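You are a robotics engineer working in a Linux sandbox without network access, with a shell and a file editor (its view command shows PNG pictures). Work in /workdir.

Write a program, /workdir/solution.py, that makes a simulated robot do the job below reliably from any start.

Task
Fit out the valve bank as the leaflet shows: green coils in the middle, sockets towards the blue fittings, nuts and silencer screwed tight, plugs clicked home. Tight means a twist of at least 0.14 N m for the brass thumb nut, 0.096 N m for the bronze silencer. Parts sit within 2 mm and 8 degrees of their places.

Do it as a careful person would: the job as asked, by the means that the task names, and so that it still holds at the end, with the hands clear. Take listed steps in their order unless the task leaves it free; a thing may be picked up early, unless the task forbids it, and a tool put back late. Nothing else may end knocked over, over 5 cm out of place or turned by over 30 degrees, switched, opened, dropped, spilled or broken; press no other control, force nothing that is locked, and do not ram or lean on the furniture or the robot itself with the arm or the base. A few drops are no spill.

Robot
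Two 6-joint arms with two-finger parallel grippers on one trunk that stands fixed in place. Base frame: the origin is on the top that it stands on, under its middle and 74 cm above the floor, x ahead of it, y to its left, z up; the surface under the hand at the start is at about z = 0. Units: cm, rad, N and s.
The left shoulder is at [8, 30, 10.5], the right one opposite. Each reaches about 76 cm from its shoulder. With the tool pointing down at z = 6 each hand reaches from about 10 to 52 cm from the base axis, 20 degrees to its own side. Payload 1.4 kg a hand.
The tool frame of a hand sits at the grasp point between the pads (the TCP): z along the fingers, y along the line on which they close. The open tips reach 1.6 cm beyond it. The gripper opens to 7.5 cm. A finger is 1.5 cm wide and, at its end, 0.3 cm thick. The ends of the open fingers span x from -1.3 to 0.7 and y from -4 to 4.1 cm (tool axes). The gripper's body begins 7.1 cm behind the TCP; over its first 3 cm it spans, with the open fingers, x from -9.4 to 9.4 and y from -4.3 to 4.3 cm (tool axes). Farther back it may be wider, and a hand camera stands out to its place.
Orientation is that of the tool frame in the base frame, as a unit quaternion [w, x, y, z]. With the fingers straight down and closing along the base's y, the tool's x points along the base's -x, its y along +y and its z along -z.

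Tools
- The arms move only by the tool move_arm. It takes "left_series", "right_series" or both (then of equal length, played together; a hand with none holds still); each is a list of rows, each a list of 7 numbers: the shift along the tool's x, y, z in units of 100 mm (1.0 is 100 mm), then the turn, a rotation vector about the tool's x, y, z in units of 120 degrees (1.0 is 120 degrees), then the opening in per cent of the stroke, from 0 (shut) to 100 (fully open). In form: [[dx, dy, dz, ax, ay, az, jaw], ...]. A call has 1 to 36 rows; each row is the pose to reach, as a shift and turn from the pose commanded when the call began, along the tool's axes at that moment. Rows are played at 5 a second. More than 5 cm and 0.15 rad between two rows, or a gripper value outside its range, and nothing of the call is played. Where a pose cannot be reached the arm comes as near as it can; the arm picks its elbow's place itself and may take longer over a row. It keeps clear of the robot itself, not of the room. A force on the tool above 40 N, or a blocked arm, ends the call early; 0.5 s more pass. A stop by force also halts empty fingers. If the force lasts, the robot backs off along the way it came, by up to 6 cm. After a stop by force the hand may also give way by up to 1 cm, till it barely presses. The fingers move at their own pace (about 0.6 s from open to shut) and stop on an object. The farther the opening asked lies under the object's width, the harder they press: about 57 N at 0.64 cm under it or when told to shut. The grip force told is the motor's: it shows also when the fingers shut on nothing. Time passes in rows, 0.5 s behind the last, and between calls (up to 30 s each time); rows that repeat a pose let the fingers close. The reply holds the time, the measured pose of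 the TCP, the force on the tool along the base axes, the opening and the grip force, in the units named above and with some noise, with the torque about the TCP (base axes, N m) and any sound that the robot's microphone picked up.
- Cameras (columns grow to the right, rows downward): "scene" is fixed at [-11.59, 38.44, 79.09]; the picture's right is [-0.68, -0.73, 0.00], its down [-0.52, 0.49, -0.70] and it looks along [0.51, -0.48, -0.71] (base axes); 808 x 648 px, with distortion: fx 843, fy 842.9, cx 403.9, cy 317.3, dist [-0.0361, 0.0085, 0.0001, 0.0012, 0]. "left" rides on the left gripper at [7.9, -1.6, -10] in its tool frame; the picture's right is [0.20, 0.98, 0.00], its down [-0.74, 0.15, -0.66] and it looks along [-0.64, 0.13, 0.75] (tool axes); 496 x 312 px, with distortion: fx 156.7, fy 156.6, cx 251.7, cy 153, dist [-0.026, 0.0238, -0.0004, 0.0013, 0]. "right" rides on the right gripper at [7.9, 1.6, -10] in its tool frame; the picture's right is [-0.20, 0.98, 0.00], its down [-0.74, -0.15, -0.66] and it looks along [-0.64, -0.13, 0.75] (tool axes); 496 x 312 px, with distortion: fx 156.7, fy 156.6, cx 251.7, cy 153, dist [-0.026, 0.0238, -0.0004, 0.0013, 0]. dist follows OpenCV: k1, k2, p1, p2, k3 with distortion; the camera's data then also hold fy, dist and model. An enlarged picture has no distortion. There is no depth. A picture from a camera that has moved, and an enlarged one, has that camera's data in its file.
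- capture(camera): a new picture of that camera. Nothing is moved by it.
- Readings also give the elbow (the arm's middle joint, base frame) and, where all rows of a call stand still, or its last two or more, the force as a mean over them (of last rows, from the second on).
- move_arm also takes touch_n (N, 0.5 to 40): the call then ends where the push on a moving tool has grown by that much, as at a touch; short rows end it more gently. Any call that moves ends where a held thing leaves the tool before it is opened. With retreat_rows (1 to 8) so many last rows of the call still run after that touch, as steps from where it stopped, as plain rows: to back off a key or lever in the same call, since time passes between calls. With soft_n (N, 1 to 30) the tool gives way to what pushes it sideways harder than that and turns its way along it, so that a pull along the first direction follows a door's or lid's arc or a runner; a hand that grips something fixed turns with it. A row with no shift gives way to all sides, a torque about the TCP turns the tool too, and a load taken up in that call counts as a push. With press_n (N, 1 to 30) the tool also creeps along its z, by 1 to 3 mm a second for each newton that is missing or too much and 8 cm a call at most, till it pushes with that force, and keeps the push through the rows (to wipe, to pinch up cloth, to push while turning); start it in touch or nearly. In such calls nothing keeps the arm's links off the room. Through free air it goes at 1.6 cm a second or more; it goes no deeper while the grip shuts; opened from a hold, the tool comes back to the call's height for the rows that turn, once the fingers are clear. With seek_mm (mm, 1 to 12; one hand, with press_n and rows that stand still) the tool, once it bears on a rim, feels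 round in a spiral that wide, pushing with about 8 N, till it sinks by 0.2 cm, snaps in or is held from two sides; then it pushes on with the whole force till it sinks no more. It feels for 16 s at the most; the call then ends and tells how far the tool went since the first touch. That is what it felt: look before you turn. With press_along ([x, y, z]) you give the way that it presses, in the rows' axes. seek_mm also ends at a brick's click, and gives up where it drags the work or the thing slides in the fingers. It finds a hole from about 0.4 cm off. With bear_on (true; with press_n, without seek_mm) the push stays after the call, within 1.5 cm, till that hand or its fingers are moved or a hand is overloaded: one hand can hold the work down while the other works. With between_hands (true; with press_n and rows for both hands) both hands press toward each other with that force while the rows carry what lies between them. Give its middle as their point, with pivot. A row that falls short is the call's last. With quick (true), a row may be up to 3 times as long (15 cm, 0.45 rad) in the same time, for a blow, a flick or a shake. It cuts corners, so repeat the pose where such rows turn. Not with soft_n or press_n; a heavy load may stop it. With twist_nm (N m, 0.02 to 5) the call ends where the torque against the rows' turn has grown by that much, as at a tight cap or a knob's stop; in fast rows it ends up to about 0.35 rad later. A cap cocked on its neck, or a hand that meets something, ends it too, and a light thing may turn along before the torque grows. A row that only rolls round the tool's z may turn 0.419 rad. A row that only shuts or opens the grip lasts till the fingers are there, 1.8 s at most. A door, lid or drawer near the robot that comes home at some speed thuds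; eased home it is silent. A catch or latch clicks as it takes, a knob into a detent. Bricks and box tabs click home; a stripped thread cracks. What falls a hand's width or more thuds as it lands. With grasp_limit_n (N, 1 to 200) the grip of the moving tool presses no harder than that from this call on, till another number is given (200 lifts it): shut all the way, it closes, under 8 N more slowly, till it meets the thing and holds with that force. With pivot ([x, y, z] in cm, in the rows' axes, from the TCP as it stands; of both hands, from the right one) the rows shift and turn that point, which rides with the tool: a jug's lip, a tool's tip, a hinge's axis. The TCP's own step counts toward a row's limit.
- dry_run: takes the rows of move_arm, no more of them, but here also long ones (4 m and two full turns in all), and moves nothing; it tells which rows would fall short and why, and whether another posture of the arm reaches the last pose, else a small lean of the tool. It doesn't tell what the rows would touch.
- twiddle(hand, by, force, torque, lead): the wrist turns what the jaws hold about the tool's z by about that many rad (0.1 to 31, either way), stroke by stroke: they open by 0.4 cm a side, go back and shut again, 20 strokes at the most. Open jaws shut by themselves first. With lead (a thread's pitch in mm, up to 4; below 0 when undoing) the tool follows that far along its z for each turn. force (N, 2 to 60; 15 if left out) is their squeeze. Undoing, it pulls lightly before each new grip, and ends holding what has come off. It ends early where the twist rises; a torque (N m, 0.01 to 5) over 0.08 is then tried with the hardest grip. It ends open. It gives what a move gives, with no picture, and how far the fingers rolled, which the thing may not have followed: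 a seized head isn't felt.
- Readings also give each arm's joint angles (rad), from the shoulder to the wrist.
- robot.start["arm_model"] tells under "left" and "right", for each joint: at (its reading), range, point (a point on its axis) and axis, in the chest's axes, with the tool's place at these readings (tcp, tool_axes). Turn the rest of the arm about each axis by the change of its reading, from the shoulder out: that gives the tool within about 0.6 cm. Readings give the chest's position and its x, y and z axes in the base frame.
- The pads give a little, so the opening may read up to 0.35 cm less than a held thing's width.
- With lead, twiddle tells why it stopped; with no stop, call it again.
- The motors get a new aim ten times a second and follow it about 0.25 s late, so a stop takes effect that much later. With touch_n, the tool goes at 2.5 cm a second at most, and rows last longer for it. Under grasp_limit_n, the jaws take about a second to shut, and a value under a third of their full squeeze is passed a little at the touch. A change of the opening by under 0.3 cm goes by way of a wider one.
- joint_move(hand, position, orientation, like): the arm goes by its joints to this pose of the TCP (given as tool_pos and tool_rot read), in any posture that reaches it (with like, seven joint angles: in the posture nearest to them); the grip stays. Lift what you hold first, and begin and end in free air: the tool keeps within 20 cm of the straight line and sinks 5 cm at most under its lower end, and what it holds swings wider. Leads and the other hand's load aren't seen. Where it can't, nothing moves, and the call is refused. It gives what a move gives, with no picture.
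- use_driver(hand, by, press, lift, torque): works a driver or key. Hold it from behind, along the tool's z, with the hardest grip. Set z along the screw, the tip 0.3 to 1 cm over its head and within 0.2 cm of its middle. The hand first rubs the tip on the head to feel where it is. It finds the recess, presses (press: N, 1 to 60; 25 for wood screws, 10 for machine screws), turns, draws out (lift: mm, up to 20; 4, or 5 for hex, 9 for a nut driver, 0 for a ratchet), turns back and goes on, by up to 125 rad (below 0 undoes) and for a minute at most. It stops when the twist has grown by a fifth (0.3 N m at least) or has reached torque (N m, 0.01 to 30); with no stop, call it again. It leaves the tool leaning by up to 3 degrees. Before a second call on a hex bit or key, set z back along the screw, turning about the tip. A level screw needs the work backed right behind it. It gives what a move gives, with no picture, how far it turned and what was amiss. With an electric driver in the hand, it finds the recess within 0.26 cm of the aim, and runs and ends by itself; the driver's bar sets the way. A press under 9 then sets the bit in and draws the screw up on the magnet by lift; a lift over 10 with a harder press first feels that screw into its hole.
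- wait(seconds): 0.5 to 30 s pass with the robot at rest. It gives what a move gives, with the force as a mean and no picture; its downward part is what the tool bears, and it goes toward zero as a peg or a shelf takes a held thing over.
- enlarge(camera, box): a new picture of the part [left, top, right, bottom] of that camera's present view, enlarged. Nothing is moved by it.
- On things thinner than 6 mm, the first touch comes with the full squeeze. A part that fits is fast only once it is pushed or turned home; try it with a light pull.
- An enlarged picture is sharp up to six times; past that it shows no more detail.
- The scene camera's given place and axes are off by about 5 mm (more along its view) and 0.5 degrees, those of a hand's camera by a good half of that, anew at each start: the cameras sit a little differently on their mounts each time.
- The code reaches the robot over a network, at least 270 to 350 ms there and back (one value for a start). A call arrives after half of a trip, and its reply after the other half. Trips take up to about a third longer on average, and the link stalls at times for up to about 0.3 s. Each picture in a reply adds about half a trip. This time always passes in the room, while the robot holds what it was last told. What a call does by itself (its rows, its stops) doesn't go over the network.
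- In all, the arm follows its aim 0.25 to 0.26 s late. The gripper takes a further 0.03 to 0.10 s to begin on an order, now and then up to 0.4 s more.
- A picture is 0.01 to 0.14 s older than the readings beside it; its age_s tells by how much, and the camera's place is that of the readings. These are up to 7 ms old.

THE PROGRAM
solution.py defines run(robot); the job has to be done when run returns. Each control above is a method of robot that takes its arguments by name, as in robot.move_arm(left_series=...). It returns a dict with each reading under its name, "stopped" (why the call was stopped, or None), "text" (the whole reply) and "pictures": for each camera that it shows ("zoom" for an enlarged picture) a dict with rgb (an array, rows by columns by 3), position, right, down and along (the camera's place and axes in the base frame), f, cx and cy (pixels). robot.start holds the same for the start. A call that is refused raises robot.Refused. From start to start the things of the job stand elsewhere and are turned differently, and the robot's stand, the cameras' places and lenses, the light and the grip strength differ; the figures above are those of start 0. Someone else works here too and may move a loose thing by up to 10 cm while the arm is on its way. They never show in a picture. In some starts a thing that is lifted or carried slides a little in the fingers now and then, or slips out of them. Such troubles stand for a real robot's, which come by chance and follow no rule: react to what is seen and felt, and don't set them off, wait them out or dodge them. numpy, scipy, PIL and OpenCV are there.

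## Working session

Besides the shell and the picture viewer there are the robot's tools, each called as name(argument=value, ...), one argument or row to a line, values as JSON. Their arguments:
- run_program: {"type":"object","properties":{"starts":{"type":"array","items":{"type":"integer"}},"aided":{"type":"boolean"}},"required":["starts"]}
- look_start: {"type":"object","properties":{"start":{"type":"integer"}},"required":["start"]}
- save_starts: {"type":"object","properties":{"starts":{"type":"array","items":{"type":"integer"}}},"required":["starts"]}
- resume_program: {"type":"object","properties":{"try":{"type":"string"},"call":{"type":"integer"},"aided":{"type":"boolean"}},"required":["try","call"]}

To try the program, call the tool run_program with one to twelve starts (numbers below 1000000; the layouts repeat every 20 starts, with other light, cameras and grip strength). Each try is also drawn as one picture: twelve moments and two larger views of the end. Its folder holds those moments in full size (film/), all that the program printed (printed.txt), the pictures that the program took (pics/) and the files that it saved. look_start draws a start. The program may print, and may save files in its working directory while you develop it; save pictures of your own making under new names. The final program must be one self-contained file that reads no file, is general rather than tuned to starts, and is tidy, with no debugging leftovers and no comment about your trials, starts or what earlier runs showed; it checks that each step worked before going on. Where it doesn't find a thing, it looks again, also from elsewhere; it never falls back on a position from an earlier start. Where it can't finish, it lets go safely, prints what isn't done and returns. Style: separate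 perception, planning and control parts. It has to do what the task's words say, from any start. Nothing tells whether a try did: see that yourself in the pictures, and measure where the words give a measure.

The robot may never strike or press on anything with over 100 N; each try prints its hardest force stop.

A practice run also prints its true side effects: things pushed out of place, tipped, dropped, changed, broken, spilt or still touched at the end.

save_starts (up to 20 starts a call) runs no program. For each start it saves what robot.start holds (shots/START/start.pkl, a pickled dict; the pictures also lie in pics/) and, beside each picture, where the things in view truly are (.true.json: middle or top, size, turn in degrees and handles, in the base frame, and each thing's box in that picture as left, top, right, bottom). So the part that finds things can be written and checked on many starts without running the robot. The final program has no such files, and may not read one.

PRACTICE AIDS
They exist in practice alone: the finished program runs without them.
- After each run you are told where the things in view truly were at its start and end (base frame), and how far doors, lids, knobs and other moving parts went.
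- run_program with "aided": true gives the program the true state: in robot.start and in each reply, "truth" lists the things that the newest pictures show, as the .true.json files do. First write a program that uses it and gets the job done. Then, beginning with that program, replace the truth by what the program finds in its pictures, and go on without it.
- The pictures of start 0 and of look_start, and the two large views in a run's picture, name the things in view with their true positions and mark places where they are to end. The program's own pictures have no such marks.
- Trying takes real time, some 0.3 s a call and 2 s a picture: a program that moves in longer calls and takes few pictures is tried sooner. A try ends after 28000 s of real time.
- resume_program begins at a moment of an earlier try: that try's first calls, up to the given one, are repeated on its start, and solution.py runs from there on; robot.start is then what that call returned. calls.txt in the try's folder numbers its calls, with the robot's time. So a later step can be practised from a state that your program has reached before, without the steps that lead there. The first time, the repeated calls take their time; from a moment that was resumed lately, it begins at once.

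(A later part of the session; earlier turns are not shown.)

```bash
cd /workdir/dev; cat p2_fit.py p3_recognise.py
```

```text
class Picture:
    """An undistorted picture. Its camera frame has x to the right, y down and z along the view."""

    def __init__(self, rgb, focal, centre):
        self.rgb, self.focal, self.centre = np.asarray(rgb), focal, np.array(centre, float)
        self.size = np.array(self.rgb.shape[1::-1])
        self.smooth = cv2.GaussianBlur(self.rgb.astype(np.float32), (0, 0), 0.7)

    def window(self, place, half, count=64):
        """A small square picture of what lies within `half` cm round a place in the camera frame."""
        middle = self.project(place)
        scale = count * place[2] ** 2 / (2 * half * self.focal * norm(place))
        corner = (count - 1) / 2 - scale * middle
        blurred = cv2.GaussianBlur(self.rgb, (0, 0), max(0.3 / scale, 0.3))
        rgb = cv2.warpAffine(blurred, np.c_[np.eye(2) * scale, corner], (count, count), borderMode=cv2.BORDER_REPLICATE)
        return Picture(rgb, self.focal * scale, self.centre * scale + corner)

    def project(self, points):
        return self.focal * points[..., :2] / np.maximum(points[..., 2:], 0.3) + self.centre

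    def rays(self, pixels):
        return np.concatenate([(pixels - self.centre) / self.focal, np.ones_like(pixels[..., :1])], axis=-1)

    def canvas(self, value=0):
        return np.full(self.rgb.shape[:2], value, np.uint8)

    def shows(self, pixels, border=2):
        return ((pixels > border) & (pixels < self.size - 1 - border)).all(axis=-1)

    def paint(self, canvas, shape, frame, value=None):
        """Draws a shape at this pose in the camera frame, in its colours or all in one value."""
        for corners, colour in shape.patches(inverse(frame)[:3, 3]):
            pixels = self.project(cut_at_lens(apply(frame, corners)))
            if len(pixels) > 2:
                hull = cv2.convexHull(np.round(pixels * 8).astype(np.int32))
                cv2.fillConvexPoly(canvas, hull, colour if value is None else value, shift=3)
        return canvas

    def edge_profiles(self, pixels, normals, reach):
        """The contrast across lines through the pixels, for offsets from -reach to reach along the normals."""
        offsets = np.arange(-reach - 1, reach + 2)[None, :, None]
        colours = 0
        for sideways in (-1.3, 0, 1.3):
            grid = (pixels + sideways * normals[:, ::-1] * (1, -1))[:, None] + offsets * normals[:, None]
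            colours = colours + cv2.remap(self.smooth, grid.astype(np.float32), None, cv2.INTER_LINEAR,
                                          borderMode=cv2.BORDER_REPLICATE) / 3
        change = colours[:, 2:] - colours[:, :-2]
        change -= 0.55 * change.mean(axis=2, keepdims=True)
        level = colours.mean(axis=(1, 2))[:, None]
        return np.linalg.norm(change, axis=2) / (2.0 + 0.035 * level)


def told_camera(data):
    """The pose of a picture's camera in the base frame, as the robot tells it."""
    axes = Rotation.from_matrix(np.array([data["right"], data["down"], data["along"]]).T).as_matrix()
    return pose(axes, data["position"])


def read_picture(reply):
    data = reply["pictures"]["zoom"]
    return Picture(data["rgb"], data["f"], (data["cx"], data["cy"])), told_camera(data)


def cut_at_lens(corners):
    """Points whose hull is the part of a convex solid that lies in front of the camera."""
    ahead = corners[:, 2] > 0.5
    if ahead.all():
        return corners
    front, back = corners[ahead][:, None], corners[~ahead][None]
    cuts = back + (front - back) * ((0.5 - back[..., 2:]) / (front[..., 2:] - back[..., 2:]))
    return np.vstack([corners[ahead], cuts.reshape(-1, 3)])


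def hidden(points, hiders):
    """Which points in the camera frame lie behind one of the hiders, each a shape, its pose and a margin."""
    result = np.zeros(len(points), bool)
    for shape, frame, margin in hiders:
        near = np.linalg.norm(np.cross(unit(points), apply(frame, shape.middle)), axis=1) < shape.radius + 2 * margin
        if near.any():
            into = inverse(frame)
            result[near] |= shape.hides(into[:3, 3], apply(into, points[near]), margin)
    return result


def seen_lines(shape, frame, hiders=()):
    """The line samples of a shape at this pose in the camera frame that nothing hides, in the shape's own frame."""
    eye = inverse(frame)[:3, 3]
    points, tangents = shape.outline(eye)
    places = apply(frame, points)
    seen = (places[:, 2] > 2) & ~shape.hides(eye, points) & ~hidden(places, hiders)
    return points[seen], tangents[seen]


def image_lines(picture, frame, points, tangents):
    """Where line samples fall in a picture: pixels, normals, and which of them it shows well enough."""
    pixels = picture.project(apply(frame, points))
    along = picture.project(apply(frame, points + 0.01 * tangents)) - pixels
    size = picture.focal * 0.01 / np.maximum(apply(frame, points)[:, 2], 0.3)
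    usable = picture.shows(pixels) & (np.linalg.norm(along, axis=1) > 0.3 * size)
    return pixels, unit(along)[:, ::-1] * (1, -1), usable


def find_edges(picture, pixels, normals, sigma):
    """For each line sample the offset to the likeliest edge, and how far that edge can be trusted (0 to 1)."""
    reach = int(2.2 * sigma + 2)
    contrast = picture.edge_profiles(pixels, normals, reach)
    middle = contrast[:, 1:-1]
    peaks = (middle >= contrast[:, :-2]) & (middle > contrast[:, 2:])
    offsets = np.arange(1 - reach, reach)
    merit = peaks * middle / (middle + 2.5) * np.exp(-0.5 * (offsets / (sigma + 0.5)) ** 2)
    rows, best = np.arange(len(pixels)), merit.argmax(axis=1)
    before, peak, after = (contrast[rows, best + step] for step in range(3))
    fine = np.clip(0.5 * (before - after) / np.minimum(before - 2 * peak + after, -1e-6), -0.5, 0.5)
    return offsets[best] + fine, peaks[rows, best] * np.clip((peak - 0.35) / 0.9, 0, 1)


class Fit:
    """A pose found from edges, with the share of the lines that have an edge under them and its information."""

    def __init__(self, frame, support=0.0, count=0, information=np.zeros((6, 6))):
        self.frame, self.support, self.count, self.information = frame, support, count, information


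def fit_edges(shape, frame, pictures, prior, information, hiders=(), search=0.3):
    """Refines a pose in the camera frame so that the shape's lines lie on the edges of pictures from one place.

    The pose is drawn towards `prior` by `information`; `search` is how far off the lines may be at first (cm).
    """
    result = Fit(frame)
    for stage, share in enumerate((1, 0.7, 0.5, 0.3, 0.2, 0.1, 0.05, 0)):
        if stage % 3 == 0:
            points, tangents = seen_lines(shape, frame, hiders)
        if len(points) < 8:
            return Fit(frame)
        distance = np.median(apply(frame, points)[:, 2])
        matches = []
        for picture in pictures:
            pixels, normals, usable = image_lines(picture, frame, points, tangents)
            if usable.any():
                sigma = float(np.clip(share * search * picture.focal / distance, 0.9, 16))
                offsets, trust = find_edges(picture, pixels[usable], normals[usable], sigma)
                edges = pixels[usable] + offsets[:, None] * normals[usable]
                matches.append((picture, points[usable], edges, normals[usable], trust, sigma))
        if not matches:
            return Fit(frame)
        for _ in range(3):
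            normal, pull, hits = np.zeros((6, 6)), np.zeros(6), []
            for picture, where, edges, normals, trust, sigma in matches:
                place = apply(frame, where)
                misses = np.sum((edges - picture.project(place)) * normals, axis=1)
                slopes = np.c_[normals, -np.sum(normals * place[:, :2], axis=1) / place[:, 2]]
                slopes *= picture.focal / place[:, 2:]
                slopes = np.c_[slopes, np.cross(place - frame[:3, 3], slopes)]
                weights = trust / (1 + (misses / (0.75 * sigma)) ** 2) ** 2 / (1.0 + sigma) ** 2
                normal += slopes.T @ (slopes * weights[:, None])
                pull += slopes.T @ (weights * misses)
                hits.append(trust * np.exp(-0.5 * (misses / 0.9) ** 2))
            frame = nudge(frame, np.linalg.solve(normal + information, pull + information @ gap(prior, frame)))
        hits = np.concatenate(hits)
        result = Fit(frame, float(hits.mean()), len(hits), normal)
    return result


def search_edges(shape, frame, picture, hiders, turn_range, roll_range, scales):
    """Poses near `frame`, best first, whose lines lie on many edges, for a camera that may point a little elsewhere."""
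    points, tangents = seen_lines(shape, frame, hiders)
    _, normals, usable = image_lines(picture, frame, points, tangents)
    if usable.sum() < 20:
        return []
    keep = np.flatnonzero(usable)[::1 + usable.sum() // 350]
    place, bins = apply(frame, points[keep]), np.round(np.arctan2(*normals[keep].T[::-1]) / np.pi * 8).astype(int) % 8
    across, down = (cv2.Sobel(picture.smooth, -1, *order) / 4 for order in ((1, 0), (0, 1)))
    level = 2.0 + 0.035 * picture.smooth.mean(axis=2)
    maps = np.array([np.linalg.norm(np.cos(a) * across + np.sin(a) * down, axis=2) / level
                     for a in np.arange(8) * np.pi / 8], np.float32)
    maps = np.clip(maps - 0.5 * np.roll(maps, 4, axis=0) - 0.7, 0, 2)
    maps = np.array([cv2.GaussianBlur(one, (0, 0), 1.0) - cv2.GaussianBlur(one, (0, 0), 6) for one in maps])
    maps[:, [0, -1]], maps[:, :, [0, -1]] = 0, 0
    step, centre, found = 1.6 / picture.focal, np.median(place, axis=0), []
    steps = np.arange(-int(turn_range / step), int(turn_range / step) + 1) * step
    pans = Rotation.from_rotvec([(a, b, 0) for a in steps for b in steps]).as_matrix().astype(np.float32)
    for roll in np.arange(-roll_range, roll_range + 1e-6, 1.5 * DEG):
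        for scale in scales:
            change = pose(turn(unit(centre) * roll), centre * scale)
            moved = np.swapaxes(pans @ apply(change, place).T.astype(np.float32), 1, 2)
            pixels = np.clip(picture.project(moved) + 0.5, 0, picture.size - 1).astype(int)
            scores = maps[bins, pixels[..., 1], pixels[..., 0]].mean(axis=1)
            found.append((scores.max(), pose(pans[scores.argmax()]) @ change @ frame))
    return [frame for _, frame in sorted(found, key=lambda one: -one[0])]




# Each material's log red/green, log blue/green and log brightness, measured from the board's, with their spreads.
TINTS = [(MAT, (-0.55, 0.10, -0.50), (0.07, 0.045, 0.35)), (BOARD, (0.02, -0.02, -0.10), (0.045, 0.045, 0.30)),
         (PALE, (-0.07, 0.15, 0.00), (0.04, 0.05, 0.33)), (BLACK, (-0.06, 0.17, -1.60), (0.08, 0.12, 0.42)),
         (GREEN, (-0.72, -0.29, -0.90), (0.17, 0.07, 0.35)), (GREEN, (-1.15, -0.46, -1.80), (0.28, 0.12, 0.50)),
         (ORANGE, (0.51, -0.78, -0.60), (0.06, 0.22, 0.30)), (ORANGE, (0.37, -0.36, -0.25), (0.06, 0.12, 0.25)),
         (BRASS, (0.15, -0.62, -0.55), (0.05, 0.15, 0.33)), (BRASS, (-0.08, -0.55, -0.90), (0.10, 0.12, 0.30)),
         (BRASS, (0.07, -0.36, -0.05), (0.04, 0.08, 0.20)), (BRONZE, (0.21, -0.36, -0.78), (0.04, 0.06, 0.27))]
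EDGE_WORTH = 0.3    # a line on an edge counts like a strip of matching colour this wide


def materials(rgb, white):
    """For each material the chance that a pixel shows it, given the board's colour in this camera."""
    red, green, blue = np.moveaxis(np.log((rgb + np.float32(4)) / np.float32(white + 4)), -1, 0)
    features = red - green, blue - green, (red + green + blue) / 3
    odds = np.zeros((GREY + 1,) + red.shape, np.float32)
    for material, centres, spreads in TINTS:
        distance = sum(((feature - centre) / width) ** 2 for feature, centre, width in zip(features, centres, spreads))
        odds[material] += (1 + distance / 5) ** -4 * float(np.prod(spreads) ** -0.5)
    return odds / (odds.sum(axis=0) + 0.02)


class Part:
    """A part with its pose in the site frame; `score` tells how much of a picture that pose explains."""

    def __init__(self, kind, frame, score=0.0, support=0.0, sure=False):
        self.kind, self.frame, self.score, self.support, self.sure = kind, frame, score, support, sure

    @property
    def middle(self):
        return apply(self.frame, self.kind.shape.middle)


class Closeup:
    """An enlarged picture of a place where a part seems to lie, and the search for that part's pose in it."""

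    def __init__(self, picture, camera, white, place, half, hiders):
        self.picture, self.camera, self.into, self.hiders = picture, camera, inverse(camera), hiders
        self.place = place
        self.window = picture.window(apply(self.into, place), half)
        rays = self.window.rays(np.indices(self.window.size).T.reshape(-1, 2).astype(float))
        self.clear = picture.shows(picture.project(rays), 0) & ~hidden(rays * self.depths(rays)[:, None], hiders)
        self.clear = self.clear.reshape(self.window.size)
        chances = materials(self.window.rgb, white)
        chances[[BRASS, BRONZE]] += 0.5 * chances[[BRONZE, BRASS]]
        chances[GREY] = chances[PALE] + 0.7 * chances[BLACK] + 0.5 * chances[BOARD]
        chances[BLACK] += 0.3 * chances[PALE]
        chances[PALE] += 0.5 * chances[BOARD]
        self.gains = (2 * chances - 1) * self.clear
        self.pixel_area = (apply(self.into, place)[2] / self.window.focal) ** 2

    def depths(self, rays):
        """How far along each ray something must be, at the most, to hide the part."""
        sinking = np.maximum(-rays @ self.camera[2, :3], 0.05)
        return np.minimum(apply(self.into, self.place)[2], (self.camera[2, 3] - ground(self.place) - 0.3) / sinking)

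    def belief(self, part):
        """How firmly a fit is held to this pose, and how likely such a pose is."""
        if part.kind.lean(part.frame) > 5 * DEG:
            return spread((0.6, 0.6, 0.4), 15, self.into[:3, :3]), 0.9
        return spread((0.6, 0.6, 0.1), (1.5, 1.5, 15), self.into[:3, :3]), 0.93 if part.frame[2, 2] < -0.5 else 1.0

    def render(self, kind, frame):
        return self.window.paint(self.window.canvas(255), kind.shape, self.into @ frame)

    def lay(self, kind, rotation, point):
        """The pose on the ground, so turned, in which the part's middle is in line with this point."""
        eye, place = self.camera[:3, 3], point
        for _ in range(2):
            height = apply(kind.set_down(rotation, place), kind.shape.middle)[2]
            place = eye + (point - eye) * (height - eye[2]) / (point[2] - eye[2])
        return pose(rotation, place - rotation @ kind.shape.middle)

    def slide(self, kind, rotation, point):
        """The part, so turned, at the place near this point where its colours match best."""
        frame = self.lay(kind, rotation, point)
        image, reach = self.render(kind, frame), 10
        scores = sum(cv2.matchTemplate(np.pad(self.gains[colour], reach), np.float32(image == colour), cv2.TM_CCORR)
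                     for colour in np.unique(image)[:-1]) + np.zeros((2 * reach + 1,) * 2)
        middle = apply(self.into @ frame, kind.shape.middle)
        offset = np.array(np.unravel_index(scores.argmax(), scores.shape))[::-1] - reach
        point = apply(self.camera, middle + np.r_[offset * middle[2] / self.window.focal, 0])
        return Part(kind, self.lay(kind, rotation, point), scores.max() * self.pixel_area)

    def tilt(self, part):
        """The part turned, in any direction, for as long as its colours match better."""
        for step in (20 * DEG, 20 * DEG, 10 * DEG, 10 * DEG):
            trials = [self.slide(part.kind, turn(axis * step) @ part.frame[:3, :3], part.middle)
                      for axis in (X, -X, Y, -Y, Z, -Z)]
            part = max([part] + trials, key=lambda trial: trial.score)
        return part

    def refine(self, part):
        """The part fitted to the picture's edges, and judged by these and by its colours."""
        kind, start, (belief, likelihood) = part.kind, self.into @ part.frame, self.belief(part)
        fit = fit_edges(kind.shape, start, [self.picture], start, belief, self.hiders, 0.2)
        frame = self.camera @ fit.frame
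        image = self.render(kind, frame)
        body = image < 255
        gain = np.take_along_axis(self.gains, np.where(body, image, 0)[None], axis=0)[0][body].sum()
        shown = max((body & self.clear).sum(), 1)
        around = (cv2.dilate(np.uint8(body), np.ones((7, 7))) > 0) & ~body
        spill = np.mean(self.gains[kind.colours[0]][around] > 0) if around.any() else 1
        sure = fit.support > max(0.4, 1.05 - gain / shown) and shown > 0.55 * body.sum() and spill < 0.45
        score = gain * self.pixel_area + EDGE_WORTH * (fit.support - 0.35) * fit.count * kind.shape.spacing
        result = Part(kind, frame, score * likelihood, fit.support, sure)
        result.note = (gain / shown, fit.support, shown / max(body.sum(), 1), spill)
        return result

    def recognise(self, kinds, expected=None):
        """The part of one of these kinds that explains the picture best."""
        leads = []
        for kind, up in ((kind, up) for kind in kinds for up in kind.rests):
            trials = ranked(self.slide(kind, rotation, self.place) for rotation in kind.turned_up(up, 15 * DEG))
            leads += distinct(trials, 3)
        leads = [lead for lead in ranked(leads) if lead.score >= 0.6 * max(one.score for one in leads)][:6]
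        tilted = ranked(map(self.tilt, leads[:4]))
        leads += distinct([one for one in tilted if one.kind.lean(one.frame) > 5 * DEG], 3) + ([expected] if expected else [])
        leads += [Part(SILENCER, lead.frame @ spin(Z * angle * DEG)) for lead in leads[:2] if lead.kind is SILENCER
                  and abs(lead.frame[2, 2]) > 0.3 for angle in (15, 30, 45)]
        return ranked(map(self.refine, leads))[0] if leads else Part(kinds[0], shift(*self.place))


def ranked(parts):
    return sorted(parts, key=lambda part: -part.score)


def distinct(parts, count):
    """The first few of these parts that are not turned much like one before them."""
    kept = []
    for part in parts:
        turns = (part.frame @ part.kind.copies)[:, :3, :3]
        if all(np.sum(turns * other.frame[:3, :3], axis=(1, 2)).max() < 1 + 2 * np.cos(35 * DEG) for other in kept):
            kept.append(part)
    return kept[:count]


class HeldCloseup(Closeup):
    """A closeup of a part between the jaws. Poses are in the tool frame, where the pads leave it one way to turn."""

    def depths(self, rays):
        return np.full(len(rays), apply(self.into, self.place)[2] - 0.5)

    def lay(self, kind, rotation, point):
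        return pose(rotation, point - rotation @ kind.shape.middle)

    def belief(self, part):
        return spread((0.4, 0.3, 0.4), (2, 10, 2), self.into[:3, :3]), 1.0

    def recognise(self, kinds, expected=None):
        kind, rotation = expected.kind, expected.frame[:3, :3]
        best = ranked(map(self.refine, (expected, self.slide(kind, rotation, expected.middle))))[0]
        if best.support > 0.6 and best.sure:
            return best
        trials = [self.slide(kind, turn(Y * angle) @ rotation, expected.middle) for angle in np.arange(0, 360, 12) * DEG]
        if kind is SILENCER:
            trials = ranked(trials)[:1]
            trials = [Part(kind, trials[0].frame @ spin(Z * angle * DEG)) for angle in (0, 15, 30, 45)]
            return ranked([best, *map(self.refine, trials)])[0]
        return ranked([best, *map(self.refine, distinct(ranked(trials), 4))])[0]


def find_board(picture, camera):
    """The site frame in the base frame, from the board's outline on the mat, and how well that outline matched."""
    cell, half = 0.5, np.array([22.0, 36.0])
    middle = np.array([(BOARD_EDGES[0] + BOARD_EDGES[1]) / 2, 0, 0])

    def plane(xs, ys):
        return np.stack([*np.meshgrid(xs, ys, indexing="ij"), np.full((len(xs), len(ys)), BOARD_TOP)], axis=-1)

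    points = plane(np.arange(-5, 75, cell), np.arange(-65, 65, cell))
    pixels = picture.project(apply(inverse(camera), points))
    red, green, blue = np.moveaxis(cv2.remap(picture.smooth, np.float32(pixels), None, cv2.INTER_LINEAR) + 4, -1, 0)
    mat = (red < 0.75 * green) & (blue < 1.15 * green) & (blue > 0.75 * green)
    wood = (red > 0.95 * green) & (blue < 0.85 * red) & (green > 80)
    found = []
    for yaw in np.arange(-30, 30.1, 1.5) * DEG:
        local = plane(*(np.arange(-one, one + 0.1, cell) for one in half)) @ turn(Z * yaw) + middle
        outside = np.max(np.abs(local - middle)[..., :2] - (BOARD_EDGES[1] - middle[0], BOARD_EDGES[3]), axis=-1)
        inner, outer = (outside < 0) & (outside > -3), (outside > 0) & (outside < 3)
        scores = cv2.matchTemplate(np.float32(wood) - mat, np.float32(inner) - outer, cv2.TM_CCORR) / (inner | outer).sum()
        corner = np.unravel_index(scores.argmax(), scores.shape)
        found.append((float(scores.max()), pose(turn(Z * yaw), np.r_[points[corner][:2] + half, 0]) @ shift(*-middle)))
    score, frame = max(found, key=lambda one: one[0])
    return frame, score
```

```bash
cd /workdir/dev; cat p4_arm.py p5_scene.py
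```

```text
class Linkage:
    """An arm as its readings have it: a swivel, three pitch joints, a side tilt and a roll."""

    AXES = (2, 1, 1, 1, 0, 2)

    def __init__(self, start, side):
        model, used = start["arm_model"][side], [0, 1, 3, 4, 5, 6]
        chest = pose(np.array(start["chest axes"]).T, start["chest position"])
        points, axes = apply(chest, model["point"])[used], np.array(model["axis"])[used] @ chest[:3, :3].T
        tool = chest @ pose(Rotation.from_matrix(np.array(model["tool_axes"]).T).as_matrix(), model["tcp"])
        wrist = points[5] + axes[5] * ((points[4] - points[5]) @ axes[5])
        self.foot = np.r_[points[0, :2], points[1, 2]]
        self.lengths = np.linalg.norm(np.diff([self.foot, *points[1:4], wrist], axis=0), axis=1)
        self.tip = -apply(inverse(tool), wrist)
        self.links = [shift(self.lengths[0]), *(shift(z=length) for length in self.lengths[1:]), shift(), shift(*self.tip)]
        here = self.solve(tool)
        signs = np.sign([axis @ frame[:3, own] for axis, frame, own in zip(axes, self.frames(here), self.AXES)])
        travel = np.array(model["range"])[used] - np.array(model["at"])[used, None]
        self.low, self.high = np.sort(here[:, None] + signs[:, None] * travel).T

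    def frames(self, joints):
        """The frame behind each joint, and then the tool's."""
        frame, result = shift(*self.foot), []
        for index, (axis, link) in enumerate(zip(self.AXES, self.links)):
            result.append(frame @ axis_spins(axis, joints[..., index]))
            frame = result[-1] @ link
        return result + [frame]

    def tool(self, joints):
        return self.frames(joints)[-1]

    def solve(self, tools):
        """The joint angles for tool poses. Out of reach, the elbow comes out straight or folded, beyond its range."""
        offset, upper, fore, hand = self.lengths
        wrist = tools[..., :3, 3] - tools[..., :3, :3] @ self.tip - self.foot
        swivel = np.arctan2(wrist[..., 1], wrist[..., 0])
        axes = axis_spins(2, -swivel) @ tools
        pitch = np.arctan2(axes[..., 0, 2], axes[..., 2, 2]) % (2 * np.pi)
        out = np.hypot(wrist[..., 0], wrist[..., 1]) - offset - hand * np.sin(pitch)
        up = wrist[..., 2] - hand * np.cos(pitch)
        elbow = np.arccos(np.clip((out ** 2 + up ** 2 - upper ** 2 - fore ** 2) / (2 * upper * fore), -1, 1))
        shoulder = np.arctan2(out, up) - np.arctan2(fore * np.sin(elbow), upper + fore * np.cos(elbow))
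        return np.stack([swivel, shoulder, elbow, pitch - shoulder - elbow, -np.arcsin(np.clip(axes[..., 1, 2], -1, 1)),
                         np.arctan2(axes[..., 1, 0], axes[..., 1, 1])], axis=-1)

    def room(self, joints):
        """How far the joint that is nearest to an end of its range is from it."""
        return np.minimum(joints - self.low, self.high - joints).min(axis=-1)


class Calibration:
    """Where an arm's tool truly is in the site frame, learnt from what its camera sees of the board.

    The unknowns are, for each joint, its offset, its sag under gravity and its backlash; then the error of the
    arm's foot and that of the tool. What they leave unexplained in the newest sight holds for postures near it.
    """

    DOUBT = np.r_[[2.5 * DEG] * 6, [0.8 * DEG] * 6, [0.2 * DEG] * 6, 2.0, 2.0, 0.4, 0.5 * DEG, 0.5 * DEG, 1.5 * DEG, [0.12] * 3,
                  [0.4 * DEG] * 3]
    LEVERS = np.array([40, 40, 30, 10, 8, 4])
    SCATTER = np.linalg.inv(spread(0.05, 0.15))

    def __init__(self, linkage, base):
        self.linkage, self.base = linkage, base
        self.values, self.covariance = np.zeros(30), np.diag(self.DOUBT ** 2)
        self.newest, self.leftover = np.zeros(6), np.zeros(6)

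    def bends(self, joints, values):
        frames = self.linkage.frames(joints)
        weight = carry(frames[-1], np.array([[-4.0, 0, -9.0]]))[..., 0, :]
        levers = np.stack([np.cross(frame[..., :3, axis], weight - frame[..., :3, 3])[..., 2]
                           for frame, axis in zip(frames, Linkage.AXES)], axis=-1)
        return values[..., :6] + values[..., 6:12] * levers / self.LEVERS + values[..., 12:18] * np.tanh(levers)

    def predict(self, joints, values):
        """The tool pose for each set of values."""
        tools = self.linkage.tool(joints + self.bends(joints, values))
        return np.array([nudge(self.base, one[18:24]) @ tool @ nudge(np.eye(4), one[24:])
                         for tool, one in zip(tools, values)])

    def slopes(self, joints):
        tools = self.predict(joints, self.values + 1e-4 * np.vstack([np.zeros(30), np.eye(30)]))
        return tools[0], np.array([gap(tool, tools[0]) for tool in tools[1:]]).T / 1e-4

    def tool(self, joints):
        nearness = np.exp(-np.sum((joints - self.newest) ** 2) / 0.3)
        return nudge(self.predict(joints, self.values[None])[0], nearness * self.leftover)

    def doubt(self, joints):
        """The covariance of the tool's pose."""
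        slopes = self.slopes(joints)[1]
        return slopes @ self.covariance @ slopes.T + self.SCATTER

    def learn(self, joints, tool, information):
        """Takes in a measured tool pose."""
        weight = information @ np.linalg.inv(np.eye(6) + self.SCATTER @ information)
        before, trust = self.values, np.linalg.inv(self.covariance)
        for _ in range(3):
            expected, slopes = self.slopes(joints)
            self.covariance = np.linalg.inv(trust + slopes.T @ weight @ slopes)
            pull = slopes.T @ weight @ gap(tool, expected) + trust @ (before - self.values)
            self.values = self.values + self.covariance @ pull
        self.newest = joints
        self.leftover = self.SCATTER @ weight @ gap(tool, self.predict(joints, self.values[None])[0])

    def rough_joints(self, tools):
        """The joint readings for many true tool poses, good enough for planning."""
        base, offset = nudge(self.base, self.values[18:24]), nudge(np.eye(4), self.values[24:])
        joints = self.linkage.solve(inverse(base) @ tools @ inverse(offset))
        return joints - self.bends(joints, self.values)

    def rough_tools(self, joints):
        base, offset = nudge(self.base, self.values[18:24]), nudge(np.eye(4), self.values[24:])
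        return base @ self.linkage.tool(joints + self.bends(joints, self.values)) @ offset

    def room(self, joints):
        """How far the joints are from their stops, as they are read and as they truly stand, and the elbow from straight."""
        base, true = nudge(self.base, self.values[18:24]), self.linkage.tool(joints)
        true[..., :3, :3] = base[:3, :3].T @ self.rough_tools(joints)[..., :3, :3]
        return np.min([self.linkage.room(joints), self.linkage.room(self.linkage.solve(true)) + 0.05, joints[..., 2] - 0.3], axis=0)

    def joints(self, tool):
        aim = tool
        for _ in range(3):
            aim = nudge(aim, gap(tool, self.tool(self.rough_joints(aim))))
        return self.rough_joints(aim)


CELL, MAP_CORNER, MAP_SIZE = 0.2, np.array([-42.0, -66.0]), np.array([440, 660])
MAP = np.dstack([*(MAP_CORNER[:, None, None] + CELL * (np.indices(MAP_SIZE) + 0.5)), np.zeros(MAP_SIZE)])


def disc(radius):
    return cv2.getStructuringElement(cv2.MORPH_ELLIPSE, (2 * round(radius / CELL) + 1,) * 2)


class Scene:
    """What is known of the table: the loose and the fitted parts, the leaflet, and where the mat lies bare."""

    def __init__(self):
        self.loose, self.fitted = [], []
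        self.leaflet, self.leaflet_found = shift(BOARD_EDGES[1] + 3), False
        self.bare = (np.abs(MAP[..., 1]) < 30) & (MAP[..., 0] < BOARD_EDGES[1] + 3)
        self.covered = np.zeros(MAP_SIZE, bool)
        self.posts = []     # the robot's own trunk and feet: place, radius, height

    def heap(self):
        """The likely height of whatever lies on the mat and is too large to be a part."""
        large = cv2.morphologyEx(np.uint8(~self.bare), cv2.MORPH_OPEN, disc(2.0))
        large[apply(inverse(self.leaflet), MAP)[..., 0] > 0] &= np.uint8(np.abs(MAP[..., 1]) > 33)[
            apply(inverse(self.leaflet), MAP)[..., 0] > 0]
        large[MAP[..., 0] < -24] = 0
        inward = cv2.distanceTransform(large, cv2.DIST_L2, 3) * CELL
        return np.where(large, np.minimum(1.5 + 1.6 * inward, 15), -5).astype(np.float32)

    def within_reach(self, place):
        on_post = any(norm((place - post)[:2]) < radius for post, radius, _ in self.posts)
        return -26 < place[0] < 30 and abs(place[1]) < 46 and not on_post


class Eye:
    """A hand's camera. It finds its own place from the board, and then the parts."""

    def __init__(self, robot, arm, scene):
        self.robot, self.arm, self.scene = robot, arm, scene
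        told = robot.start["pictures"][arm.side]
        self.size = np.array(np.shape(told["rgb"])[1::-1])
        self.told_mount = inverse(arm.read) @ told_camera(told)
        self.mount, self.mount_information = self.told_mount, spread(0.25, 0.4)
        self.white, self.wide, self.chances, self.located = np.array([182.0, 170.0, 140.0]), None, None, False

    @property
    def camera(self):
        return self.arm.tool @ self.mount

    def shoot(self, corner, size):
        box = [int(round(edge)) for edge in (*corner, *(corner + size))]
        picture, camera = read_picture(self.robot.enlarge(camera=self.arm.side, box=box))
        self.arm.read = camera @ inverse(self.told_mount)
        return picture

    def zoom(self, place, half):
        """An enlarged picture of what lies within `half` cm round a place in the site frame."""
        local = apply(inverse(self.camera), place)
        height = 2 * half * self.wide.focal * norm(local) / max(local[2], 2) ** 2
        size = self.size * np.clip(height / self.size[1], 1 / 6, 1)
        return self.shoot(np.clip(self.wide.project(local) - size / 2, 0, self.size - size), size)

    def hand_hiders(self, margin=0.15):
        into, held = inverse(self.mount), self.arm.held
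        hiders = [(gripper_shape(round(self.arm.width, 1)), into, margin)]
        return hiders + ([(held.kind.shape, into @ held.frame, 0.3)] if held else [])

    def hiders(self, without=None):
        into = inverse(self.camera)
        parts = [part for part in self.scene.loose + self.scene.fitted if part is not without]
        return self.hand_hiders() + [(part.kind.shape, into @ part.frame, 0.05) for part in parts]

    def find_mount(self):
        """Corrects the camera's place on the tool from the fingers that it sees."""
        self.wide = self.shoot(np.zeros(2), self.size)
        pictures = [self.wide, self.zoom(apply(self.arm.tool, -0.5 * Z), 2 + self.arm.width / 5)]
        shape, known = gripper_shape(round(self.arm.width, 2)), inverse(self.mount)
        fit = fit_edges(shape, known, pictures[:1], known, self.mount_information, search=0.4)
        fit = fit_edges(shape, fit.frame, pictures, known, self.mount_information, search=0.15)
        if fit.support > 0.45:
            self.mount, self.mount_information = inverse(fit.frame), self.mount_information + 0.1 * fit.information

    def look(self, *zooms):
        """Takes a wide picture and enlarged ones (each a place and a half width), and finds the camera's place."""
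        self.wide = self.shoot(np.zeros(2), self.size)
        pictures = [self.zoom(*zoom) for zoom in zooms]
        self.located = self.locate([self.wide] + pictures)
        if self.located:
            seen = self.wide.paint(self.wide.canvas(255), BOARD_SHAPE, inverse(self.camera))
            board = self.wide.smooth[(seen == BOARD) & ~self.covered(self.hiders())]
            if len(board) > 6000:
                self.white = np.median(board, axis=0) * 165 / np.median(board, axis=0).mean()
        self.chances = materials(self.wide.smooth, self.white)
        return pictures

    def locate(self, pictures):
        arm, hiders, expected = self.arm, self.hiders(), inverse(self.camera)
        rotation, doubt = expected[:3, :3], arm.calibration.doubt(arm.joints)
        effect = -np.block([[rotation, rotation @ np.cross(np.eye(3), arm.tool[:3, 3])], [0 * rotation, rotation]])
        belief = np.linalg.inv(4 * effect @ doubt @ effect.T)
        starts, lost = [expected], np.trace(doubt[3:, 3:]) > (1.5 * DEG) ** 2
        if lost:
            starts = search_edges(BOARD_SHAPE, expected, self.wide, hiders, 14 * DEG, 9 * DEG, np.arange(-4, 5) * 0.03)[:6]
        fits = [fit_edges(BOARD_SHAPE, start, [self.wide], expected, belief, hiders, search)
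                for start in starts for search in (0.3, 0.7)]
        fit = max(fits, key=lambda one: one.support, default=Fit(expected))
        if len(pictures) > 1:
            fit = fit_edges(BOARD_SHAPE, fit.frame, pictures, expected, belief, hiders, 0.1)
        self.note = (fit.support, fit.count, gap(inverse(self.mount @ fit.frame), arm.tool))
        if fit.support < 0.5 or fit.count < (250 if lost else 60):
            return False
        arm.calibration.learn(arm.joints, inverse(self.mount @ fit.frame), 0.2 * effect.T @ fit.information @ effect)
        return True

    def covered(self, hiders, rim=2):
        """The pixels of the wide picture that show these shapes."""
        canvas = self.wide.canvas()
        for shape, frame, _ in hiders:
            self.wide.paint(canvas, shape, frame, 1)
        return cv2.dilate(canvas, np.ones((2 * rim + 1,) * 2)) > 0

    def map_mat(self):
        """Notes where the wide picture shows bare mat."""
        local = apply(inverse(self.camera), MAP)
        pixels = np.float32(self.wide.project(local))
        self.scene.bare |= (cv2.remap(self.chances[MAT], pixels, None, cv2.INTER_LINEAR) > 0.6) & (local[..., 2] > 3)

    def leaflet_evidence(self, frames):
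        """For each of these poses of the leaflet, how much of its lower outline has paper inside and mat outside."""
        along, up = np.linspace(-20.5, 20.5, 42), np.outer(np.linspace(0.5, 4, 8), turn(Y * 27 * DEG) @ Z)
        inside = np.vstack([np.outer(along, Y) + up[0], up + 20.4 * Y, up - 20.4 * Y])
        outside = np.vstack([np.outer(along, Y) - 0.6 * X, up + 21.6 * Y, up - 21.6 * Y])
        shares = []
        for points, image in ((inside, self.chances[PALE]), (outside, self.chances[MAT])):
            pixels = np.float32(self.wide.project(carry(inverse(self.camera) @ frames, points)))
            shares.append(cv2.remap(image, pixels, None, cv2.INTER_LINEAR))
        return np.sum(shares[0] * shares[1], axis=1)

    def closeup(self, kinds, place, picture=None, expected=None):
        """The part that lies at a place."""
        half = max(kind.shape.radius for kind in kinds) + 1
        picture = picture or self.zoom(place, half + 0.3)
        hiders = self.hiders(expected) + [(BOARD_SHAPE, inverse(self.camera), -0.15)]
        return Closeup(picture, self.camera, self.white, place, half, hiders).recognise(kinds, expected)

    def held_part(self, picture=None):
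        """The part between the jaws, with its pose in the tool frame."""
        held = self.arm.held
        half = held.kind.shape.radius + 1
        picture = picture or self.zoom(apply(self.arm.tool, held.middle), half)
        hiders = self.hand_hiders(-0.02)[:1]
        return HeldCloseup(picture, self.mount, self.white, held.middle, half, hiders).recognise([held.kind], held)

    def is_gone(self, part):
        """Whether the wide picture shows that a part is no longer where it was."""
        local = apply(inverse(self.camera), part.middle)
        if local[2] < 4 or norm(local) > 38 or not self.wide.shows(self.wide.project(local), 8):
            return False
        body = self.wide.paint(self.wide.canvas(255), part.kind.shape, inverse(self.camera) @ part.frame)
        body = np.isin(body, part.kind.colours)
        shown = body & ~self.covered(self.hiders(part))
        if shown.sum() < 0.6 * body.sum() + 10 or hidden(local[None], [(BOARD_SHAPE, inverse(self.camera), 0.2)])[0]:
            return False
        return self.chances[part.kind.colours][:, shown].sum(axis=0).mean() < 0.3

    def strays(self, kinds):
        """Places where the wide picture has a patch in the colour of these kinds that no known thing explains."""
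        camera, places = self.camera, []
        known = self.covered(self.hiders() + [(LEAFLET_SHAPE, inverse(camera) @ self.scene.leaflet, 0),
                                              (STEMS_SHAPE, inverse(camera), 0)])
        colours = sorted({colour for kind in kinds for colour in kind.colours})
        mask = cv2.morphologyEx(np.uint8((self.chances[colours].sum(axis=0) > 0.5) & ~known), cv2.MORPH_OPEN, np.ones((3, 3)))
        _, _, stats, centres = cv2.connectedComponentsWithStats(cv2.morphologyEx(mask, cv2.MORPH_CLOSE, np.ones((3, 3))))
        radius = min(kind.shape.radius for kind in kinds)
        for count, ray in zip(stats[1:, cv2.CC_STAT_AREA], self.wide.rays(centres[1:])):
            direction, place = camera[:3, :3] @ ray, camera[:3, 3]
            for _ in range(2):
                depth = (camera[2, 3] - ground(place) - 1.3) / max(-direction[2], 0.01)
                place = camera[:3, 3] + depth * direction
            area = count * (depth / self.wide.focal) ** 2 / norm(ray)
            if 0.3 < area / radius ** 2 < 9 and depth * norm(ray) < 45 and self.scene.within_reach(place):
                places.append(place)
        return sorted(places, key=lambda place: norm(place - camera[:3, 3]))
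```

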